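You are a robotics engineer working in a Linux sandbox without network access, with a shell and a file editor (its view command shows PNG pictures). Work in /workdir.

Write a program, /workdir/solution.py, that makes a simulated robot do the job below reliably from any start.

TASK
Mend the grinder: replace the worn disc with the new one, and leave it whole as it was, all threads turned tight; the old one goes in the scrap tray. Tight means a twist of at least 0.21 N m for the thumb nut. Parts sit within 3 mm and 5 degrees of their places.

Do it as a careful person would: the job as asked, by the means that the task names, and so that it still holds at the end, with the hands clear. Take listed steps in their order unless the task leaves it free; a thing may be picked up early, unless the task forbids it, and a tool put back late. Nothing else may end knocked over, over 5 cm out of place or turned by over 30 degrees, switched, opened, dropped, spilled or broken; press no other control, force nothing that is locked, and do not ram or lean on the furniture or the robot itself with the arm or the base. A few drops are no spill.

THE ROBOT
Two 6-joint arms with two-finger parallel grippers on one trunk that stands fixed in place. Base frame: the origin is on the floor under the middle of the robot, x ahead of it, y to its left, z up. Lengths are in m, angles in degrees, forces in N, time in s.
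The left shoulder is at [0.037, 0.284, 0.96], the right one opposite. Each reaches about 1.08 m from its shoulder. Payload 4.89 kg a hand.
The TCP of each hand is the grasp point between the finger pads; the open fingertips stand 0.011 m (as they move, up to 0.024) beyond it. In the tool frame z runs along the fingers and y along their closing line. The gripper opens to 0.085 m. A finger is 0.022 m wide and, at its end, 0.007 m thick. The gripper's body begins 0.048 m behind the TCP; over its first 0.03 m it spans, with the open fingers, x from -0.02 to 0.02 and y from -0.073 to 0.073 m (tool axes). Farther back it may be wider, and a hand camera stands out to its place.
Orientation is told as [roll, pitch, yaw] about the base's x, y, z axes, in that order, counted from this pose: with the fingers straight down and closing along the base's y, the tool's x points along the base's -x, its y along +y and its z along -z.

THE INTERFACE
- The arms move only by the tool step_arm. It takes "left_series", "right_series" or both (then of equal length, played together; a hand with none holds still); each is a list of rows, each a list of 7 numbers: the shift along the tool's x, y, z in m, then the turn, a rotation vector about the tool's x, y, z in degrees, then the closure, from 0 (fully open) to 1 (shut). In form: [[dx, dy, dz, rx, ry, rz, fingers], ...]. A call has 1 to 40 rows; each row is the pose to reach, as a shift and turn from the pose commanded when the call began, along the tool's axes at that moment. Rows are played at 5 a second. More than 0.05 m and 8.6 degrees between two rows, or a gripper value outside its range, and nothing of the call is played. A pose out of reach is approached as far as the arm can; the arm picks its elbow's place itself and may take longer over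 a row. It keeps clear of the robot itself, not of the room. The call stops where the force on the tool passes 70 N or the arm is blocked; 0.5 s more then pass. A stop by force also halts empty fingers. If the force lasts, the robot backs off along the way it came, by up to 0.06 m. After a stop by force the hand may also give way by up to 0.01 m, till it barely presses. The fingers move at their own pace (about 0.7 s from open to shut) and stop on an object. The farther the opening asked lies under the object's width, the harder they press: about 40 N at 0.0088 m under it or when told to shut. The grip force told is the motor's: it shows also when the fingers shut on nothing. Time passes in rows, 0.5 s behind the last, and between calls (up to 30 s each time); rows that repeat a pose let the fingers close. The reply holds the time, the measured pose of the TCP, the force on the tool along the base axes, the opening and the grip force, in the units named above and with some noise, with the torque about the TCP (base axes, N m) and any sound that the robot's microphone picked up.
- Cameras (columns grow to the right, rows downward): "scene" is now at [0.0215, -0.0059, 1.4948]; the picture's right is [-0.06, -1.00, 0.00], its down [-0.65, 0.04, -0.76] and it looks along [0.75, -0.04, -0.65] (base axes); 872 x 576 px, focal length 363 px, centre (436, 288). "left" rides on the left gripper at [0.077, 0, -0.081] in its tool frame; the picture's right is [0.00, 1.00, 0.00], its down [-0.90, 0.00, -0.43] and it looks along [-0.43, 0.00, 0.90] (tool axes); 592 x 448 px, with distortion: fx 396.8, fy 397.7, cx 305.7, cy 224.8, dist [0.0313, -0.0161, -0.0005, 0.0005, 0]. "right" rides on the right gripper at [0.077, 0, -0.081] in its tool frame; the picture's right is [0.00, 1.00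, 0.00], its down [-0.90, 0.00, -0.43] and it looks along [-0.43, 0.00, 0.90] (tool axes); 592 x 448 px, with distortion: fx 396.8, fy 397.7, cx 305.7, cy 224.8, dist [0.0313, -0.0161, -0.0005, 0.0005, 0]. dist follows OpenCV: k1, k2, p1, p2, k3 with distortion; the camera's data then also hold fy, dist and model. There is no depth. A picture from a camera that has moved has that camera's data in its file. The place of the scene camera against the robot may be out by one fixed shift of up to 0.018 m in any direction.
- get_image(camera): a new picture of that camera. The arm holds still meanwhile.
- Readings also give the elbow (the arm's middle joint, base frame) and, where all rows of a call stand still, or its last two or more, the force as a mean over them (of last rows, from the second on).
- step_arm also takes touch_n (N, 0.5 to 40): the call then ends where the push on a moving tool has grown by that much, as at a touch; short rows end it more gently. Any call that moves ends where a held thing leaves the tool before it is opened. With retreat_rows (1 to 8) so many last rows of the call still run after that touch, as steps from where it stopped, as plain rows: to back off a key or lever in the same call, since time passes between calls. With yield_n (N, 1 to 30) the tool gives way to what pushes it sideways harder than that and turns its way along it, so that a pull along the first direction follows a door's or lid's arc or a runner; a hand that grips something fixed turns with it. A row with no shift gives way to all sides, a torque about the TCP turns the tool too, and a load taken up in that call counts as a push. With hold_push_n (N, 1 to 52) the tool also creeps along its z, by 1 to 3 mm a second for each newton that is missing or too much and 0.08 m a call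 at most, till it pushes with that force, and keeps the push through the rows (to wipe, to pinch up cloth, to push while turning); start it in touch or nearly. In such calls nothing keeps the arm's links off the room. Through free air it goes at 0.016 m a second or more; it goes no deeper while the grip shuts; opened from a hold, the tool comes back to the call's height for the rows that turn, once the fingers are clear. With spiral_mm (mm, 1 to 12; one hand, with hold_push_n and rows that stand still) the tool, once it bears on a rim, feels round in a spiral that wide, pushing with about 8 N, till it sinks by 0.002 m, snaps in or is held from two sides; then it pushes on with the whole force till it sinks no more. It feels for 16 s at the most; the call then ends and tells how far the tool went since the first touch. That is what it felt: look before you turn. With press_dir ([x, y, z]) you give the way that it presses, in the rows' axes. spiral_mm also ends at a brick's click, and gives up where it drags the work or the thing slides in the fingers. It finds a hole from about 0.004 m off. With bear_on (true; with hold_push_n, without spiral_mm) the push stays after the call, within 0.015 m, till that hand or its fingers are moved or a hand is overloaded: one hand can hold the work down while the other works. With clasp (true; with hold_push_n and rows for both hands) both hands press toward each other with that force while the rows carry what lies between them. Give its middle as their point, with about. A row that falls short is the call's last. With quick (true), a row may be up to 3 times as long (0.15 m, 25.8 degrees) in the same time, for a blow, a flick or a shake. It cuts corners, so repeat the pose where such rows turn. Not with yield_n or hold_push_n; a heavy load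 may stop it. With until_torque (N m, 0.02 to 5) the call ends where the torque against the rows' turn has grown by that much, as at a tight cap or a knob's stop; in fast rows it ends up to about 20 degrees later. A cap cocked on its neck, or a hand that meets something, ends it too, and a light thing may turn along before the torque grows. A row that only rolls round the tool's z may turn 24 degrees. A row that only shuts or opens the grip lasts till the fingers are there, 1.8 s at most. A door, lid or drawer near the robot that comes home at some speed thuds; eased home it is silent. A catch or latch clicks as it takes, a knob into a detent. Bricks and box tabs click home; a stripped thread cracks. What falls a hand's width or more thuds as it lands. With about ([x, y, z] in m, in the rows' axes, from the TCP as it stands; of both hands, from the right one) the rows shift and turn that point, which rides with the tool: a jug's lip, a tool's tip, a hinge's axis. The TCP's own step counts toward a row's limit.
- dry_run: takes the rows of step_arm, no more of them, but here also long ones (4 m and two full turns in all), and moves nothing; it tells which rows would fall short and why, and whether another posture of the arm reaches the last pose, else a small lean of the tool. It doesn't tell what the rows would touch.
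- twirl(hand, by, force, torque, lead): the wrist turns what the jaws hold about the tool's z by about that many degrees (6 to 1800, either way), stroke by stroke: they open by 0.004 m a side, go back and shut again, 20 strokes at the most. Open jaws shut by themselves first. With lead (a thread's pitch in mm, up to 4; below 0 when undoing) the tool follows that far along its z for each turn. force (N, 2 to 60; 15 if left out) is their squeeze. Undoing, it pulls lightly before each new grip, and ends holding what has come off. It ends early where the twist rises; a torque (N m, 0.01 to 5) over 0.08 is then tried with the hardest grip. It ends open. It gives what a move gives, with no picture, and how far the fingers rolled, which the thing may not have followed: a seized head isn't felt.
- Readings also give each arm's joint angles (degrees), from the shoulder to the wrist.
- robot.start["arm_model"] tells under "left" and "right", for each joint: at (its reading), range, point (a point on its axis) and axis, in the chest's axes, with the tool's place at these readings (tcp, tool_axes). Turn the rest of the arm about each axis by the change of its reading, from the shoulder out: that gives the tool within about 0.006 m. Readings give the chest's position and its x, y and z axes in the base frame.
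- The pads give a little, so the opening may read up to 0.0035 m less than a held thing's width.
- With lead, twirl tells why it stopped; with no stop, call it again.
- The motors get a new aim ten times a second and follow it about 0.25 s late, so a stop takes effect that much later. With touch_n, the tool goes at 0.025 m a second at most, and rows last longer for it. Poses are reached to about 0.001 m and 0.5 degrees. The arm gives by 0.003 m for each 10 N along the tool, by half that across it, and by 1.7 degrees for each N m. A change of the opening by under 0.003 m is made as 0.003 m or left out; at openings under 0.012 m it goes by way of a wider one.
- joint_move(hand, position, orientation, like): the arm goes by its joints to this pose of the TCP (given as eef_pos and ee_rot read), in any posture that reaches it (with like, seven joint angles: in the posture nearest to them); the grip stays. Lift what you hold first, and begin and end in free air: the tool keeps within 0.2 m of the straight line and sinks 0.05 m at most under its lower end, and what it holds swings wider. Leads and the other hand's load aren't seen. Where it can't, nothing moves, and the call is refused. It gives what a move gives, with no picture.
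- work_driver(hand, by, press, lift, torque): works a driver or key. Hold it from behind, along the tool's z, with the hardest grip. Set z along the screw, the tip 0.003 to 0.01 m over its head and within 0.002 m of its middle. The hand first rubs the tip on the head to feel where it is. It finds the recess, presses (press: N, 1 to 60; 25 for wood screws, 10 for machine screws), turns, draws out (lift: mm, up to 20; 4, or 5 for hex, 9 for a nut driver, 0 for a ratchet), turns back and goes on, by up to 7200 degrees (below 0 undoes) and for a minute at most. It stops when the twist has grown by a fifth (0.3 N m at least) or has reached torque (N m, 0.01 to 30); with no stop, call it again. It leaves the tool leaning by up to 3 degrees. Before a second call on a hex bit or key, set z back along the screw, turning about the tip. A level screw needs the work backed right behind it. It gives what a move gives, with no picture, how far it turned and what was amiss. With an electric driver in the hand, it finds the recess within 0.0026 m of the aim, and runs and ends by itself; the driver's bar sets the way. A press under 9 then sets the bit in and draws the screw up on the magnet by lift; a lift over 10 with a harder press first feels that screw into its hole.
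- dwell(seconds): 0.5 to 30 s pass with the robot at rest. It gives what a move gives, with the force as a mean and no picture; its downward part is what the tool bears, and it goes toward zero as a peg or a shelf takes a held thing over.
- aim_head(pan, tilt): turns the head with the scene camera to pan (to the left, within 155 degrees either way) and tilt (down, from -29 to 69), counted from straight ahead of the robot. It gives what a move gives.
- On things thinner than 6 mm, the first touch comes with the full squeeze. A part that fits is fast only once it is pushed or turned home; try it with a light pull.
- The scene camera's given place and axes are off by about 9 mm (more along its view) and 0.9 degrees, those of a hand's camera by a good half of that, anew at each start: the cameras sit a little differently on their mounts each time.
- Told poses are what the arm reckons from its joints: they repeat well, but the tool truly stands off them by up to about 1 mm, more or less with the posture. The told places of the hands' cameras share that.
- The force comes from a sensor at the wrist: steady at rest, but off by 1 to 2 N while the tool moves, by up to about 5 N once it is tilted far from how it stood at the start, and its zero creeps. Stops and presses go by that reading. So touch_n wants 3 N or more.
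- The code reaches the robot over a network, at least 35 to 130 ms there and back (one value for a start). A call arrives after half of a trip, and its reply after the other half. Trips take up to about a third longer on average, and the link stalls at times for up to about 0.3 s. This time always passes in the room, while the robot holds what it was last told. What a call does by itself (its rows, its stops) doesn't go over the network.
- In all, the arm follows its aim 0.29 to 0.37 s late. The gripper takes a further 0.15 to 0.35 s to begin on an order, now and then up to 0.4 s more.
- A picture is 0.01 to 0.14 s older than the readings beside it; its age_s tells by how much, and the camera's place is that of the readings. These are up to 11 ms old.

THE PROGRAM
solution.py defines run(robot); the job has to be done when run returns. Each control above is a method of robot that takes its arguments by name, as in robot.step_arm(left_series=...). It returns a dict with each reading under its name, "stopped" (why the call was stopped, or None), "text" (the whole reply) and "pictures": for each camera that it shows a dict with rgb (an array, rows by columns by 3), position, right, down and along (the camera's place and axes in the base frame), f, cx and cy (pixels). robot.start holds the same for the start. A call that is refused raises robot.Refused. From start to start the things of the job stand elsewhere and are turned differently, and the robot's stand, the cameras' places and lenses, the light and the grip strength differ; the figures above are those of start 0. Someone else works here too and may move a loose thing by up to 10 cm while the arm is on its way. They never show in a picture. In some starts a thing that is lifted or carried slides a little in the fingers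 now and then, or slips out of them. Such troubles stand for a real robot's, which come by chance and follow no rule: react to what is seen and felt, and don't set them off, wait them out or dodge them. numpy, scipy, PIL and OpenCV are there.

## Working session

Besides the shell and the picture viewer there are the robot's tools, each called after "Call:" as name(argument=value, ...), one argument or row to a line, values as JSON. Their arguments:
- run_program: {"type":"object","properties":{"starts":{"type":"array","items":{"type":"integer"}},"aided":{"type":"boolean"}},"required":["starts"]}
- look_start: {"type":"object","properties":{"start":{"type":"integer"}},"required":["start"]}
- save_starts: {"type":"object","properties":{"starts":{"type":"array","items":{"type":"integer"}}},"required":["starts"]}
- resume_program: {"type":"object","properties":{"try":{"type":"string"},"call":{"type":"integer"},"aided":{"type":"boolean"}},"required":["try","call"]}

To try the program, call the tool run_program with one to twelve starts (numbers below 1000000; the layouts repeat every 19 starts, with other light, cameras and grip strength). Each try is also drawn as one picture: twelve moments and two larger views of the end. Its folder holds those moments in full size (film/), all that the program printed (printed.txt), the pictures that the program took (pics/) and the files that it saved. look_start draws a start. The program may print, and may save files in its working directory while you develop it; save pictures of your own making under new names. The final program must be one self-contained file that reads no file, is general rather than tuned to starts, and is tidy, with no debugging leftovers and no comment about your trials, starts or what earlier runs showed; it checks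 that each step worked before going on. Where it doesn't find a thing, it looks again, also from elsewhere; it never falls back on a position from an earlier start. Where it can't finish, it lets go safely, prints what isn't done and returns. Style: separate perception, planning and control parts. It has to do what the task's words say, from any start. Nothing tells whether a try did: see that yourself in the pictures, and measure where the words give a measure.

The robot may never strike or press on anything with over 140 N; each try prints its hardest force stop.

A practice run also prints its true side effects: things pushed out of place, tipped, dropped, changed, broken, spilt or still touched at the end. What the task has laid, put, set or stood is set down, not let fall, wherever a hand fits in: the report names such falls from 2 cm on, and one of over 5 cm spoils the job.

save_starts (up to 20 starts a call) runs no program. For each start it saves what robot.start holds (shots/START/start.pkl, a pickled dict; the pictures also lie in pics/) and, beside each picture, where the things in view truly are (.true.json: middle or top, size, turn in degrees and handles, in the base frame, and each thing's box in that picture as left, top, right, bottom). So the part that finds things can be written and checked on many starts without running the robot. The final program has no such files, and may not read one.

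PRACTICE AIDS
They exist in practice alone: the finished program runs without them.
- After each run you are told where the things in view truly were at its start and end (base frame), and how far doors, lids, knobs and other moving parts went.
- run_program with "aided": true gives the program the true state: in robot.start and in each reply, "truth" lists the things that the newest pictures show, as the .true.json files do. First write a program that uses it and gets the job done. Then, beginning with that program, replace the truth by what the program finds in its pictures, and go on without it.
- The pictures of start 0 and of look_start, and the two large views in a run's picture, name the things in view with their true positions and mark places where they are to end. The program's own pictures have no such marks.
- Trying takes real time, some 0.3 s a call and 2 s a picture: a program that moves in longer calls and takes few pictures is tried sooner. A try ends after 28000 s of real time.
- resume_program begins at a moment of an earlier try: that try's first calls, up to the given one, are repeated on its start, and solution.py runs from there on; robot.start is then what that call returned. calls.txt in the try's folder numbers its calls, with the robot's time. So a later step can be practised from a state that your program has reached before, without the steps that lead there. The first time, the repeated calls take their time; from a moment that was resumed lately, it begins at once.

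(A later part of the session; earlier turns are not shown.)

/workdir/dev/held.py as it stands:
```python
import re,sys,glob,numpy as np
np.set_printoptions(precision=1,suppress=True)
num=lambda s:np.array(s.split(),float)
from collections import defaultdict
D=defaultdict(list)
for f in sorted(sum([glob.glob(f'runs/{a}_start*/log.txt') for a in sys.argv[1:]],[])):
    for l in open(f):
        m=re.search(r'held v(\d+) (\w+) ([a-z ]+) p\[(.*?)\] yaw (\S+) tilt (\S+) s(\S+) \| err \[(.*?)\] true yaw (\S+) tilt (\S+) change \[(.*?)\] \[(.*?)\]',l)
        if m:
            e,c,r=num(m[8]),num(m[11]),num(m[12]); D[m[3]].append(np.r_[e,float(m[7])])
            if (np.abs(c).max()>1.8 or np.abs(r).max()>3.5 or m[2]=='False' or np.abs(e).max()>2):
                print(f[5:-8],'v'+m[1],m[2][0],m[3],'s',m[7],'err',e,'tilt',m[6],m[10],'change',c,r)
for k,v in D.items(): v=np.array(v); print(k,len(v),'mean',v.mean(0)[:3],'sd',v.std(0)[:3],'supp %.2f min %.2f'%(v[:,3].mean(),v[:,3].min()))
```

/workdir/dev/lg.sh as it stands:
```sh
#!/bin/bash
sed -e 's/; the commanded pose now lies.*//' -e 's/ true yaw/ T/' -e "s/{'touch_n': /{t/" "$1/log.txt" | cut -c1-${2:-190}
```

Call:
run_program(
  starts=[5,6,8,9,10,11,12,13,14,15,16,17],
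  aided=true,
)

```text
start 5: the program ran to its end; ended at 685 s after 355 calls; force stops 0; side effects: none; picture: runs/021_start5/film.png
truly, at the start (base frame, m): new disc middle [0.865, 0.21, 0.752], turned -22.0 degrees; clamp washer middle [0.8, 0.0, 0.831], turned -90.0 degrees; splash guard middle [0.8, 0.0, 0.822], turned -90.0 degrees; drip feeder middle [0.865, -0.005, 0.89], turned -90.0 degrees; thumb nut middle [0.8, 0.0, 0.844], turned -90.0 degrees; worn disc middle [0.8, 0.0, 0.814], turned -90.0 degrees; lap scrap top [0.783, -0.276, 0.744], turned -69.0 degrees; scrap tray middle [0.783, -0.276, 0.754], turned -69.0 degrees
truly, at the end (base frame, m): new disc middle [0.8, -0.001, 0.814], turned -22.0 degrees; clamp washer middle [0.799, 0.0, 0.831], turned -90.0 degrees; splash guard middle [0.8, 0.0, 0.822], turned -96.0 degrees; drip feeder middle [0.865, -0.005, 0.89], turned -90.0 degrees; thumb nut middle [0.8, 0.0, 0.844], turned 24.0 degrees; worn disc middle [0.784, -0.277, 0.756], turned -67.0 degrees; lap scrap top [0.783, -0.276, 0.744], turned -69.0 degrees
Trying again: the drip feeder has been moved.
Trying again: the drip feeder has been moved.
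The thumb nut took a twist of 0.47 N m.
The grinder is whole again with the new disc, and the worn one is in the scrap tray.

start 6: the program ran to its end; ended at 636 s after 338 calls; force stops 0; side effects: none; picture: runs/021_start6/film.png
truly, at the start (base frame, m): new disc middle [0.86, 0.219, 0.752], turned -39.0 degrees; clamp washer middle [0.8, 0.0, 0.831], turned -90.0 degrees; splash guard middle [0.8, 0.0, 0.822], turned -90.0 degrees; drip feeder middle [0.865, -0.005, 0.89], turned -90.0 degrees; thumb nut middle [0.8, 0.0, 0.844], turned -90.0 degrees; worn disc middle [0.8, 0.0, 0.814], turned -90.0 degrees; lap scrap top [0.761, -0.218, 0.744], turned -81.0 degrees; scrap tray middle [0.761, -0.218, 0.754], turned -81.0 degrees
truly, at the end (base frame, m): new disc middle [0.8, 0.0, 0.814], turned -39.0 degrees; clamp washer middle [0.8, 0.0, 0.831], turned -90.0 degrees; splash guard middle [0.8, 0.0, 0.822], turned -96.0 degrees; drip feeder middle [0.865, -0.005, 0.89], turned -90.0 degrees; thumb nut middle [0.8, 0.0, 0.844], turned -20.0 degrees; worn disc middle [0.761, -0.218, 0.756], turned -90.0 degrees; lap scrap top [0.761, -0.218, 0.744], turned -81.0 degrees
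The thumb nut took a twist of 0.52 N m.
The grinder is whole again with the new disc, and the worn one is in the scrap tray.

start 8: the program ran to its end; ended at 671 s after 348 calls; force stops 0; side effects: none; picture: runs/021_start8/film.png
truly, at the start (base frame, m): new disc middle [0.693, 0.308, 0.752], turned 133.0 degrees; clamp washer middle [0.8, 0.05, 0.831], turned -90.0 degrees; splash guard middle [0.8, 0.05, 0.822], turned -90.0 degrees; drip feeder middle [0.865, 0.045, 0.89], turned -90.0 degrees; thumb nut middle [0.8, 0.05, 0.844], turned -90.0 degrees; worn disc middle [0.8, 0.05, 0.814], turned -90.0 degrees; lap scrap top [0.892, -0.159, 0.744], turned -63.0 degrees
truly, at the end (base frame, m): new disc middle [0.799, 0.05, 0.814], turned 131.0 degrees; clamp washer middle [0.8, 0.05, 0.831], turned -90.0 degrees; splash guard middle [0.801, 0.05, 0.822], turned -93.0 degrees; drip feeder middle [0.865, 0.044, 0.89], turned -90.0 degrees; thumb nut middle [0.8, 0.05, 0.844], turned 22.0 degrees; worn disc middle [0.892, -0.158, 0.756], turned -61.0 degrees; lap scrap top [0.892, -0.159, 0.744], turned -63.0 degrees
The thumb nut took a twist of 0.36 N m.
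Trying again: the drip feeder has been moved.
The grinder is whole again with the new disc, and the worn one is in the scrap tray.

start 9: the program ran to its end; ended at 252 s after 172 calls; force stops 0; side effects: none; picture: runs/021_start9/film.png
truly, at the start (base frame, m): new disc middle [0.787, 0.216, 0.752], turned -92.0 degrees; clamp washer middle [0.8, 0.0, 0.831], turned -90.0 degrees; splash guard middle [0.8, 0.0, 0.822], turned -90.0 degrees; drip feeder middle [0.865, -0.005, 0.89], turned -90.0 degrees; thumb nut middle [0.8, 0.0, 0.844], turned -90.0 degrees; worn disc middle [0.8, 0.0, 0.814], turned -90.0 degrees; lap scrap top [0.787, -0.262, 0.744], turned -110.0 degrees; scrap tray middle [0.787, -0.262, 0.754], turned -110.0 degrees
truly, at the end (base frame, m): new disc middle [0.787, 0.216, 0.752], turned -92.0 degrees; clamp washer middle [0.8, 0.0, 0.831], turned -90.0 degrees; splash guard middle [0.717, -0.481, 0.788], turned -92.0 degrees; drip feeder middle [0.848, -0.567, 0.771], turned -91.0 degrees; thumb nut middle [0.8, 0.0, 0.844], turned -90.0 degrees; worn disc middle [0.8, 0.0, 0.814], turned -90.0 degrees
Trying again: there is no room for the splash guard.
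Trying again: there is no room for the splash guard.
Trying again: there is no room for the splash guard.
Trying again: there is no room for the splash guard.
Trying again: there is no room for the splash guard.
Trying again: there is no room for the splash guard.
Stopped: there is no room for the splash guard. Not done: take the splash guard off; measure the spindle; take the thumb nut off; take the clamp washer off; lay the worn disc in the scrap tray; put the new disc on; put the clamp washer on; screw the thumb nut tight; put the splash guard on; put the drip feeder on.

start 10: the program ran to its end; ended at 637 s after 346 calls; force stops 0; side effects: none; picture: runs/021_start10/film.png
truly, at the start (base frame, m): new disc middle [0.829, 0.187, 0.752], turned -32.0 degrees; clamp washer middle [0.8, 0.0, 0.831], turned -90.0 degrees; splash guard middle [0.8, 0.0, 0.822], turned -90.0 degrees; drip feeder middle [0.865, -0.005, 0.89], turned -90.0 degrees; thumb nut middle [0.8, 0.0, 0.844], turned -90.0 degrees; worn disc middle [0.8, 0.0, 0.814], turned -90.0 degrees; lap scrap top [0.773, -0.22, 0.744], turned -77.0 degrees
truly, at the end (base frame, m): new disc middle [0.8, -0.001, 0.814], turned -32.0 degrees; clamp washer middle [0.8, 0.0, 0.831], turned -90.0 degrees; splash guard middle [0.8, 0.0, 0.822], turned -96.0 degrees; drip feeder middle [0.865, -0.005, 0.89], turned -90.0 degrees; thumb nut middle [0.8, 0.0, 0.844], turned 23.0 degrees; worn disc middle [0.772, -0.219, 0.756], turned -66.0 degrees; lap scrap top [0.773, -0.22, 0.744], turned -77.0 degrees
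Trying again: the thumb nut has been moved.
The thumb nut took a twist of 0.42 N m.
The grinder is whole again with the new disc, and the worn one is in the scrap tray.

start 11: the program ran to its end; ended at 366 s after 176 calls; force stops 0; side effects: none; picture: runs/021_start11/film.png
truly, at the start (base frame, m): new disc middle [0.849, 0.294, 0.752], turned 49.0 degrees; clamp washer middle [0.8, -0.05, 0.831], turned -90.0 degrees; splash guard middle [0.8, -0.05, 0.822], turned -90.0 degrees; drip feeder middle [0.865, -0.055, 0.89], turned -90.0 degrees; thumb nut middle [0.8, -0.05, 0.844], turned -90.0 degrees; worn disc middle [0.8, -0.05, 0.814], turned -90.0 degrees; lap scrap top [0.852, -0.322, 0.744], turned -105.0 degrees; scrap tray middle [0.852, -0.322, 0.754], turned -105.0 degrees
truly, at the end (base frame, m): new disc middle [0.849, 0.294, 0.752], turned 49.0 degrees; clamp washer middle [0.8, -0.05, 0.831], turned -90.0 degrees; splash guard middle [0.722, 0.182, 0.76], turned -88.0 degrees; drip feeder middle [0.748, -0.516, 0.771], turned -90.0 degrees; thumb nut middle [0.8, -0.05, 0.844], turned -90.0 degrees; worn disc middle [0.8, -0.05, 0.814], turned -90.0 degrees; lap scrap top [0.852, -0.322, 0.744], turned -105.0 degrees
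Trying again: a thing can't be made out from close by.
Trying again: a thing can't be made out from close by.
Trying again: a thing can't be made out from close by.
Trying again: a thing can't be made out from close by.
Stopped: the thumb nut is nowhere to be found. Not done: take the thumb nut off; take the clamp washer off; lay the worn disc in the scrap tray; put the new disc on; put the clamp washer on; screw the thumb nut tight; put the splash guard on; put the drip feeder on.

start 12: the program ran to its end; ended at 395 s after 186 calls; force stops 3, the hardest at 70 N; side effects: none; picture: runs/021_start12/film.png
truly, at the start (base frame, m): new disc middle [0.761, 0.145, 0.752], turned 39.0 degrees; clamp washer middle [0.8, -0.05, 0.831], turned -90.0 degrees; splash guard middle [0.8, -0.05, 0.822], turned -90.0 degrees; drip feeder middle [0.865, -0.055, 0.89], turned -90.0 degrees; thumb nut middle [0.8, -0.05, 0.844], turned -90.0 degrees; worn disc middle [0.8, -0.05, 0.814], turned -90.0 degrees; lap scrap top [0.744, -0.246, 0.744], turned -89.0 degrees; scrap tray middle [0.744, -0.246, 0.754], turned -89.0 degrees
truly, at the end (base frame, m): new disc middle [0.761, 0.145, 0.752], turned 39.0 degrees; clamp washer middle [0.8, -0.05, 0.831], turned -90.0 degrees; splash guard middle [0.717, -0.59, 0.76], turned -89.0 degrees; drip feeder middle [0.818, -0.475, 0.771], turned -91.0 degrees; thumb nut middle [0.8, -0.05, 0.844], turned -90.0 degrees; worn disc middle [0.8, -0.05, 0.814], turned -90.0 degrees; lap scrap top [0.744, -0.246, 0.744], turned -89.0 degrees
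Trying again: the thumb nut has been moved.
Trying again: a thing can't be made out from close by.
Trying again: a thing can't be made out from close by.
Trying again: the right arm was stopped on its way.
Trying again: the right arm was stopped on its way.
Trying again: the right arm was stopped on its way.
Stopped: the right arm was stopped on its way. Not done: take the thumb nut off; take the clamp washer off; lay the worn disc in the scrap tray; put the new disc on; put the clamp washer on; screw the thumb nut tight; put the splash guard on; put the drip feeder on.

start 13: the program ran to its end; ended at 639 s after 339 calls; force stops 0; side effects: none; picture: runs/021_start13/film.png
truly, at the start (base frame, m): new disc middle [0.786, 0.321, 0.752], turned -39.0 degrees; clamp washer middle [0.8, 0.1, 0.831], turned -90.0 degrees; splash guard middle [0.8, 0.1, 0.822], turned -90.0 degrees; drip feeder middle [0.865, 0.095, 0.89], turned -90.0 degrees; thumb nut middle [0.8, 0.1, 0.844], turned -90.0 degrees; worn disc middle [0.8, 0.1, 0.814], turned -90.0 degrees; lap scrap top [0.734, -0.144, 0.744], turned -82.0 degrees
truly, at the end (base frame, m): new disc middle [0.8, 0.1, 0.814], turned -39.0 degrees; clamp washer middle [0.8, 0.1, 0.831], turned -90.0 degrees; splash guard middle [0.8, 0.1, 0.822], turned -101.0 degrees; drip feeder middle [0.865, 0.095, 0.89], turned -90.0 degrees; thumb nut middle [0.8, 0.1, 0.844], turned 16.0 degrees; worn disc middle [0.733, -0.143, 0.756], turned -90.0 degrees; lap scrap top [0.734, -0.144, 0.744], turned -82.0 degrees
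The thumb nut took a twist of 0.41 N m.
The grinder is whole again with the new disc, and the worn one is in the scrap tray.

start 14: the program ran to its end; ended at 678 s after 344 calls; force stops 0; side effects: none; picture: runs/021_start14/film.png
truly, at the start (base frame, m): new disc middle [0.803, 0.165, 0.752], turned 157.0 degrees; clamp washer middle [0.8, 0.0, 0.831], turned -90.0 degrees; splash guard middle [0.8, 0.0, 0.822], turned -90.0 degrees; drip feeder middle [0.865, -0.005, 0.89], turned -90.0 degrees; thumb nut middle [0.8, 0.0, 0.844], turned -90.0 degrees; worn disc middle [0.8, 0.0, 0.814], turned -90.0 degrees; lap scrap top [0.837, -0.269, 0.744], turned -89.0 degrees; scrap tray middle [0.837, -0.269, 0.754], turned -89.0 degrees
truly, at the end (base frame, m): new disc middle [0.8, -0.001, 0.814], turned 157.0 degrees; clamp washer middle [0.8, 0.0, 0.831], turned -90.0 degrees; splash guard middle [0.8, -0.001, 0.822], turned -90.0 degrees; drip feeder middle [0.865, -0.005, 0.89], turned -90.0 degrees; thumb nut middle [0.8, 0.0, 0.844], turned -21.0 degrees; worn disc middle [0.838, -0.27, 0.756], turned -90.0 degrees; lap scrap top [0.837, -0.269, 0.744], turned -89.0 degrees
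The thumb nut took a twist of 0.60 N m.
The grinder is whole again with the new disc, and the worn one is in the scrap tray.

start 15: the program ran to its end; ended at 682 s after 347 calls; force stops 0; side effects: none; picture: runs/021_start15/film.png
truly, at the start (base frame, m): new disc middle [0.822, 0.213, 0.752], turned 8.0 degrees; clamp washer middle [0.8, -0.05, 0.831], turned -90.0 degrees; splash guard middle [0.8, -0.05, 0.822], turned -90.0 degrees; drip feeder middle [0.865, -0.055, 0.89], turned -90.0 degrees; thumb nut middle [0.8, -0.05, 0.844], turned -90.0 degrees; worn disc middle [0.8, -0.05, 0.814], turned -90.0 degrees; lap scrap top [0.79, -0.296, 0.744], turned -83.0 degrees; scrap tray middle [0.79, -0.296, 0.754], turned -83.0 degrees
truly, at the end (base frame, m): new disc middle [0.801, -0.05, 0.814], turned 9.0 degrees; clamp washer middle [0.8, -0.051, 0.831], turned -84.0 degrees; splash guard middle [0.801, -0.049, 0.822], turned -89.0 degrees; drip feeder middle [0.865, -0.055, 0.89], turned -90.0 degrees; thumb nut middle [0.8, -0.05, 0.844], turned -18.0 degrees; worn disc middle [0.791, -0.296, 0.756], turned -90.0 degrees; lap scrap top [0.79, -0.296, 0.744], turned -83.0 degrees
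The thumb nut took a twist of 0.39 N m.
The grinder is whole again with the new disc, and the worn one is in the scrap tray.

start 16: the program ran to its end; ended at 832 s after 420 calls; force stops 0; side effects: none; picture: runs/021_start16/film.png
truly, at the start (base frame, m): new disc middle [0.738, 0.263, 0.752], turned 172.0 degrees; clamp washer middle [0.8, 0.0, 0.831], turned -90.0 degrees; splash guard middle [0.8, 0.0, 0.822], turned -90.0 degrees; drip feeder middle [0.865, -0.005, 0.89], turned -90.0 degrees; thumb nut middle [0.8, 0.0, 0.844], turned -90.0 degrees; worn disc middle [0.8, 0.0, 0.814], turned -90.0 degrees; lap scrap top [0.829, -0.279, 0.744], turned -75.0 degrees
truly, at the end (base frame, m): new disc middle [0.801, 0.0, 0.814], turned 167.0 degrees; clamp washer middle [0.8, 0.0, 0.831], turned -90.0 degrees; splash guard middle [0.799, -0.001, 0.822], turned -91.0 degrees; drip feeder middle [0.865, -0.005, 0.89], turned -90.0 degrees; thumb nut middle [0.8, 0.0, 0.844], turned -21.0 degrees; worn disc middle [0.829, -0.279, 0.756], turned -67.0 degrees; lap scrap top [0.829, -0.279, 0.744], turned -75.0 degrees
Trying again: the right arm was stopped on its way.
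Trying again: the left arm was stopped on its way.
Trying again: the left arm was stopped on its way.
The thumb nut took a twist of 0.49 N m.
The grinder is whole again with the new disc, and the worn one is in the scrap tray.

start 17: the program ran to its end; ended at 659 s after 345 calls; force stops 0; side effects: none; picture: runs/021_start17/film.png
truly, at the start (base frame, m): new disc middle [0.948, 0.338, 0.752], turned 155.0 degrees; clamp washer middle [0.8, 0.1, 0.831], turned -90.0 degrees; splash guard middle [0.8, 0.1, 0.822], turned -90.0 degrees; drip feeder middle [0.865, 0.095, 0.89], turned -90.0 degrees; thumb nut middle [0.8, 0.1, 0.844], turned -90.0 degrees; worn disc middle [0.8, 0.1, 0.814], turned -90.0 degrees; lap scrap top [0.747, -0.131, 0.744], turned -101.0 degrees; scrap tray middle [0.747, -0.131, 0.754], turned -101.0 degrees
truly, at the end (base frame, m): new disc middle [0.8, 0.1, 0.814], turned 158.0 degrees; clamp washer middle [0.8, 0.1, 0.831], turned -90.0 degrees; splash guard middle [0.799, 0.1, 0.822], turned -91.0 degrees; drip feeder middle [0.865, 0.095, 0.89], turned -90.0 degrees; thumb nut middle [0.8, 0.1, 0.844], turned -34.0 degrees; worn disc middle [0.747, -0.131, 0.756], turned -105.0 degrees; lap scrap top [0.747, -0.131, 0.744], turned -101.0 degrees
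The thumb nut took a twist of 0.43 N m.
The grinder is whole again with the new disc, and the worn one is in the scrap tray.
```

```bash
cd /workdir; cat > dev/mis.sh <<'E'
#!/bin/bash
# context of the first N mishaps of a run
dev/lg.sh runs/$1 ${4:-210} | grep -v "TRUTH scene\| free_hand\| lower \| seat \| pick \|regrip\|twist" | awk '/MISHAP/{if(m)next; m=1; print; next} {m=0; print}' | grep -B${2:-4} -A1 -m ${3:-2} MISHAP
E
chmod +x dev/mis.sh; for s in 9 11 12; do echo "=== $s"; dev/mis.sh 021_start$s 9 1 240; done
```

```text
=== 9
 107.9 #56   detect v21 True score 0.75 drip feeder p[ 827.9 -561.2  740.1] yaw -0.9 tilt 0.0 s0.95 | err [-0.7  0.5 -0.4] T -91.0 tilt 0 0.2s
 107.9 #56 park splash guard
 115.7 #58   detect v22 True score 0.70 splash guard p[799.5   0.5 801.6] yaw 0.0 tilt 0.0 s0.92 | err [-0.5  0.5 -0.4] T -90.0 tilt 0 0.1s
 119.3 #61   detect v23 True score 0.61 splash guard p[799.5   0.5 801.8] yaw 0.0 tilt 0.0 s0.82 | err [-0.5  0.5 -0.2] T -90.0 tilt 0 0.1s
 122.9 #64   held v24 True splash guard p[798.6   1.1 802.1] yaw -0.2 tilt 0.4 s0.91 | err [-0.5  0.2  0.1] T -91.0 tilt 0 change [-0.2  0.6  0.5] [-0.4 -0.4 -0. ] 0.0s
 126.0 #65   -> right lean 0 yaw 360 goal [ 717.8 -479.9  740.4] yaw 0
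 132.3 #67   held v25 True splash guard p[ 717.6 -479.7  775.8] yaw -0.2 tilt 0.3 s0.92 | err [-0.4  0.2  0.8] T -91.0 tilt 1 change [-0.1  0.2 -0.1] [0.3 0.1 0. ] 0.0s
 134.8 #69    . right [ 721.  -435.4  816.2] gap 0.0052 F [1.4, 0.8, 7.3] {t4.0} row 3 (right hand): touch
 134.8 #69   -> high 24.8
 136.5 #70   MISHAP in park there is no room for the splash guard
 136.5 #72    TRUTH right new disc [787, 216, 752] y-92.0 t0; clamp washer [800, 0, 831] y-90.0 t0; splash guard [719, -481, 805] y-90.0 t0; drip feeder [848, -567, 771] y-91.0 t0; thumb nut [800, 0, 844] y-90.0 t0; worn disc [800, 0, 814] 
=== 11
 214.6 #104 hunt thumb nut
 217.4 #106   detect v40 False score 0.39 thumb nut p[718.6 -98.9 741. ] yaw -0.1 tilt 0.0 s0.00 | err [-81.4 -48.9 -94. ] T -90.0 tilt 0 0.8s
 221.7 #108   detect v41 False score 0.36 thumb nut p[868.6 -98.9 741. ] yaw -0.1 tilt 0.0 s0.33 | err [ 68.6 -48.9 -94. ] T -90.0 tilt 0 0.8s
 227.0 #110   detect v42 True score 0.40 thumb nut p[ 781.1 -367.7  741. ] yaw -0.1 tilt 0.0 s0.46 | err [ -18.9 -317.7  -94. ] T -90.0 tilt 0 1.1s
 231.6 #112   detect v43 False score 0.37 thumb nut p[ 781.1 -367.7  741. ] yaw -0.1 tilt 0.0 s0.24 | err [ -18.9 -317.7  -94. ] T -90.0 tilt 0 0.1s
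 231.6 #112 hunt thumb nut
 234.3 #114   detect v44 False score 0.43 thumb nut p[ 781.1 -367.7  741. ] yaw -0.1 tilt 0.0 s0.45 | err [ -18.9 -317.7  -94. ] T -90.0 tilt 0 1.0s
 238.8 #116   detect v45 False score 0.37 thumb nut p[ 631.1 -367.7  741. ] yaw -0.1 tilt 0.0 s0.39 | err [-168.9 -317.7  -94. ] T -90.0 tilt 0 0.9s
 244.6 #118   detect v46 True score 0.35 thumb nut p[ 900.2 -399.   741. ] yaw -0.1 tilt 0.0 s0.49 | err [ 100.2 -349.   -94. ] T -90.0 tilt 0 1.0s
 244.6 #118   MISHAP in park a thing can't be made out from close by
 244.6 #120    TRUTH right new disc [849, 294, 752] y49.0 t0; clamp washer [800, -50, 831] y-90.0 t0; splash guard [722, 182, 760] y-88.0 t0; drip feeder [748, -516, 771] y-90.0 t0; thumb nut [800, -50, 844] y-90.0 t0; worn disc [800, -50, 
=== 12
 136.4 #68   detect v25 True score 0.70 splash guard p[ 717.  -589.9  739.9] yaw 0.1 tilt 0.0 s0.99 | err [ 0.   0.1 -0.1] T -89.0 tilt 0 0.1s
 136.4 #68 feel_height right
 148.4 #71    . right [800.7 -50.2 877. ] gap 0.0 F [0.1, 0.3, 1.3] {t3.0} row 11 (right hand): touch
 149.8 #72   -> mount [ 0.5 -1.1  9. ] [-0.17, -0.1, 0.15] grinder [799.9 -49.8 801.8] yaw -0.29
 149.8 #72 study_spindle right  0.0
 178.9 #89   -> mount [-0.3 -1.4  8.9] [-0.34, -0.0, 0.2] grinder [799.9 -50.2 801.8] yaw -0.29
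 178.9 #89 park thumb nut
 182.6 #91   detect v34 True score 0.63 thumb nut p[800.  -50.2 835. ] yaw -0.3 tilt 0.0 s0.81 | err [-0.  -0.2  0. ] T -90.0 tilt 0 0.2s
 186.3 #94   detect v35 False score 0.61 thumb nut p[800.  -50.2 835. ] yaw -0.3 tilt 0.0 s0.43 | err [-0.  -0.2  0. ] T -90.0 tilt 0 0.1s
 186.3 #94   MISHAP in park the thumb nut has been moved
 186.3 #96    TRUTH right new disc [761, 145, 752] y39.0 t0; clamp washer [800, -50, 831] y-90.0 t0; splash guard [717, -590, 760] y-89.0 t0; drip feeder [818, -475, 771] y-91.0 t0; thumb nut [800, -50, 844] y-90.0 t0; worn disc [800, -50, 
```

```bash
cd /workdir; for s in 5 8 10; do echo "=== $s"; dev/mis.sh 021_start$s 2 2 200 | grep -v TRUTH; done; echo "=== 16"; dev/mis.sh 021_start16 3 3 300; python3 dev/held.py 021
```

```text
=== 5
  73.7 #36   detect v16 True score 0.78 drip feeder p[848.1   0.  858.8] yaw -0.2 tilt 2.0 s0.95 | err [ 1.5 -0.  -0.1] T -90.0 tilt 2 0.2s
  78.2 #39   detect v17 False score 0.55 drip feeder p[848.1   0.  858.8] yaw -0.2 tilt 2.0 s0.35 | err [ 1.5 -0.  -0.1] T -90.0 tilt 2 0.5s
  78.2 #39   MISHAP in park the drip feeder has been moved
--
  81.3 #43   detect v18 True score 0.77 drip feeder p[848.1   0.1 859.1] yaw -0.1 tilt 2.0 s0.95 | err [1.5 0.1 0.3] T -90.0 tilt 2 0.2s
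  84.1 #45   detect v19 False score 0.58 drip feeder p[848.1   0.1 859.1] yaw -0.1 tilt 2.0 s0.35 | err [1.5 0.1 0.3] T -90.0 tilt 2 0.4s
  84.1 #45   MISHAP in park the drip feeder has been moved
=== 8
 626.4 #325   detect v87 True score 0.70 drip feeder p[830.  439.6 739.6] yaw 0.6 tilt 0.0 s0.95 | err [ 0.5 -0.2 -0.9] T -90.0 tilt 0 0.2s
 630.5 #328   detect v88 False score 0.69 drip feeder p[830.  439.6 739.6] yaw 0.6 tilt 0.0 s0.44 | err [ 0.5 -0.2 -0.9] T -90.0 tilt 0 0.4s
 630.5 #328   MISHAP in mount the drip feeder has been moved
=== 10
 175.1 #91   detect v34 True score 0.71 thumb nut p[800.1  -0.2 834.8] yaw -0.3 tilt 0.0 s0.95 | err [ 0.1 -0.2 -0.2] T -90.0 tilt 0 0.2s
 178.5 #94   detect v35 False score 0.62 thumb nut p[800.1  -0.2 834.8] yaw -0.3 tilt 0.0 s0.39 | err [ 0.1 -0.2 -0.2] T -90.0 tilt 0 0.1s
 178.5 #94   MISHAP in park the thumb nut has been moved
=== 16
  83.6 #42   held v18 True drip feeder p[846.1  -0.8 859.6] yaw 0.3 tilt 1.7 s0.85 | err [-0.3 -0.7  0.7] T -90.0 tilt 2 change [0.3 0.1 0. ] [-0.1  0.1  0. ] 1.0s
  87.0 #43   -> right lean 15 yaw 0 goal [ 728.8 -500.7  741.2] yaw -0
  93.1 #44    . right [ 776.9 -501.4  809. ] gap 0.0 F [0.9, 0.7, -0.7] {} row 28 (right hand): the held thing left the tool; the commanded pose is now the measured one 
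  93.1 #44   MISHAP in park the right arm was stopped on its way
  93.1 #46    TRUTH right new disc [738, 263, 752] y172.0 t0; clamp washer [800, 0, 831] y-90.0 t0; splash guard [800, 0, 822] y-90.0 t0; drip feeder [772, -460, 771] y-111.0 t0; thumb nut [800, 0, 844] y-90.0 t0; worn disc [800, 0, 814] y-90.0 t0; lap scrap [829, -279, 744] y-75.0 tNone; scrap tray
--
 523.5 #252   held v75 True new disc p[738.5 261.  741.7] yaw -0.3 tilt 0.0 s0.94 | err [ 0.5 -1.   1.7] T 172.0 tilt 0 change [ 0.9 -0.2  0.6] [-0.1 -0.1 -0. ] 0.0s
 524.7 #253   -> left lean 0 yaw 360 goal [800.3  -0.9 803.2] yaw -0
 526.1 #254    . left [750.2 205.1 806.9] gap 0.0 F [-1.2, -0.5, 0.7] {} row 5 (left hand): the held thing left the tool; the commanded pose is now the measured one 
 526.1 #254   MISHAP in mount the left arm was stopped on its way
 526.1 #256    TRUTH left new disc [739, 257, 752] y170.0 t0; clamp washer [678, -410, 744] y-90.0 t0; splash guard [800, 458, 760] y-92.0 t0; drip feeder [748, -506, 771] y-90.0 t0; thumb nut [679, -160, 749] y-114.0 t0; worn disc [829, -279, 756] y-67.0 t0; lap scrap [829, -279, 744] y-75.0 tNone
--
 545.0 #270   held v80 True new disc p[739.4 257.3 741.7] yaw -0.3 tilt 0.2 s0.93 | err [ 0.4 -0.7  1.7] T 170.0 tilt 0 change [-0.4 -0.2  0.5] [-0.1 -0.1 -0. ] 0.0s
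 546.2 #271   -> left lean 0 yaw 360 goal [800.3  -0.9 803.2] yaw -0
 548.0 #272    . left [763.  160.4 835.5] gap 0.0031 F [-1.0, -0.1, 0.2] {} row 7 (left hand): the held thing left the tool; the commanded pose is now the measured one 
 548.0 #272   MISHAP in mount the left arm was stopped on its way
 548.0 #274    TRUTH left new disc [752, 217, 752] y168.0 t0; clamp washer [678, -410, 744] y-90.0 t0; splash guard [800, 458, 760] y-92.0 t0; drip feeder [748, -506, 771] y-90.0 t0; thumb nut [679, -160, 749] y-114.0 t0; worn disc [829, -279, 756] y-67.0 t0; lap scrap [829, -279, 744] y-75.0 tNone
021_start10 v92 T drip feeder s 0.89 err [-0.3  0.2 -0.2] tilt 4.0 4 change [ 1.  -0.2 -3.8] [ 0.2 -3.8  0. ]
021_start13 v89 T drip feeder s 0.90 err [-0.9 -0.3 -1.1] tilt 0.2 0 change [ 2.6  0.4 -0.4] [-0.1 -0.3 -0. ]
021_start14 v89 T drip feeder s 0.87 err [-0.2  0.3 -0.6] tilt 0.0 0 change [-3.4  0.  -0.5] [-0.2 -0.1 -0. ]
021_start15 v44 T thumb nut s 0.98 err [-0.5  0.3  0.7] tilt 0.1 0 change [ 0.4  0.  -2.5] [ 0.  -0.2 -0. ]
021_start15 v72 T thumb nut s 1.00 err [-0.   0.2  1.1] tilt 0.5 0 change [-0.4 -0.  -8.6] [-0.1  0.5  0. ]
021_start15 v89 T drip feeder s 0.83 err [-0.7  0.5 -0.4] tilt 0.3 0 change [-3.8  0.6 -1.3] [-0.4  0.1  0. ]
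021_start16 v96 T thumb nut s 0.96 err [0.3 0.5 0.4] tilt 0.0 0 change [ 0.2  0.  -3.8] [0.  0.2 0. ]
021_start16 v108 T splash guard s 0.83 err [ 1.3 -0.6  2.1] tilt 0.2 0 change [ 0.4 -0.4  0.4] [ 0.  -0.2 -0. ]
021_start5 v22 T drip feeder s 0.73 err [0.3 0.7 2.4] tilt 1.8 2 change [-2.2  0.1  2.4] [ 0.1  0.3 -0. ]
021_start5 v23 T drip feeder s 0.77 err [ 0.2 -0.1  2.3] tilt 0.1 0 change [ 0.  0. -0.] [-0. -0. -0.]
021_start6 v44 T thumb nut s 0.98 err [-0.6 -0.3 -0.4] tilt 0.4 0 change [-0.1 -0.  -3.6] [ 0.  -0.5  0. ]
021_start9 v19 T drip feeder s 0.73 err [-0.6  1.7  0.1] tilt 5.8 6 change [  2.1   0.6 -13.6] [-1.3 -6.  -0.1]
021_start9 v20 T drip feeder s 0.73 err [-0.3  0.9 -0.1] tilt 14.6 15 change [-3.8 -0.5 14.4] [-0.4 14.6  0.4]
drip feeder 44 mean [-0.4  0.1  0.2] sd [0.4 0.7 0.8] supp 0.81 min 0.59
splash guard 52 mean [ 0.  -0.   0.6] sd [0.5 0.7 0.6] supp 0.94 min 0.76
thumb nut 36 mean [-0.   0.1 -0.1] sd [0.4 0.4 0.5] supp 0.98 min 0.93
clamp washer 36 mean [ 0.4  0.  -0.6] sd [0.3 0.4 0.5] supp 0.89 min 0.77
worn disc 18 mean [-0.3  0.1  0.1] sd [0.4 0.3 0.5] supp 0.86 min 0.76
new disc 20 mean [-0.2 -0.2  0.4] sd [0.4 0.4 0.7] supp 0.93 min 0.88
```

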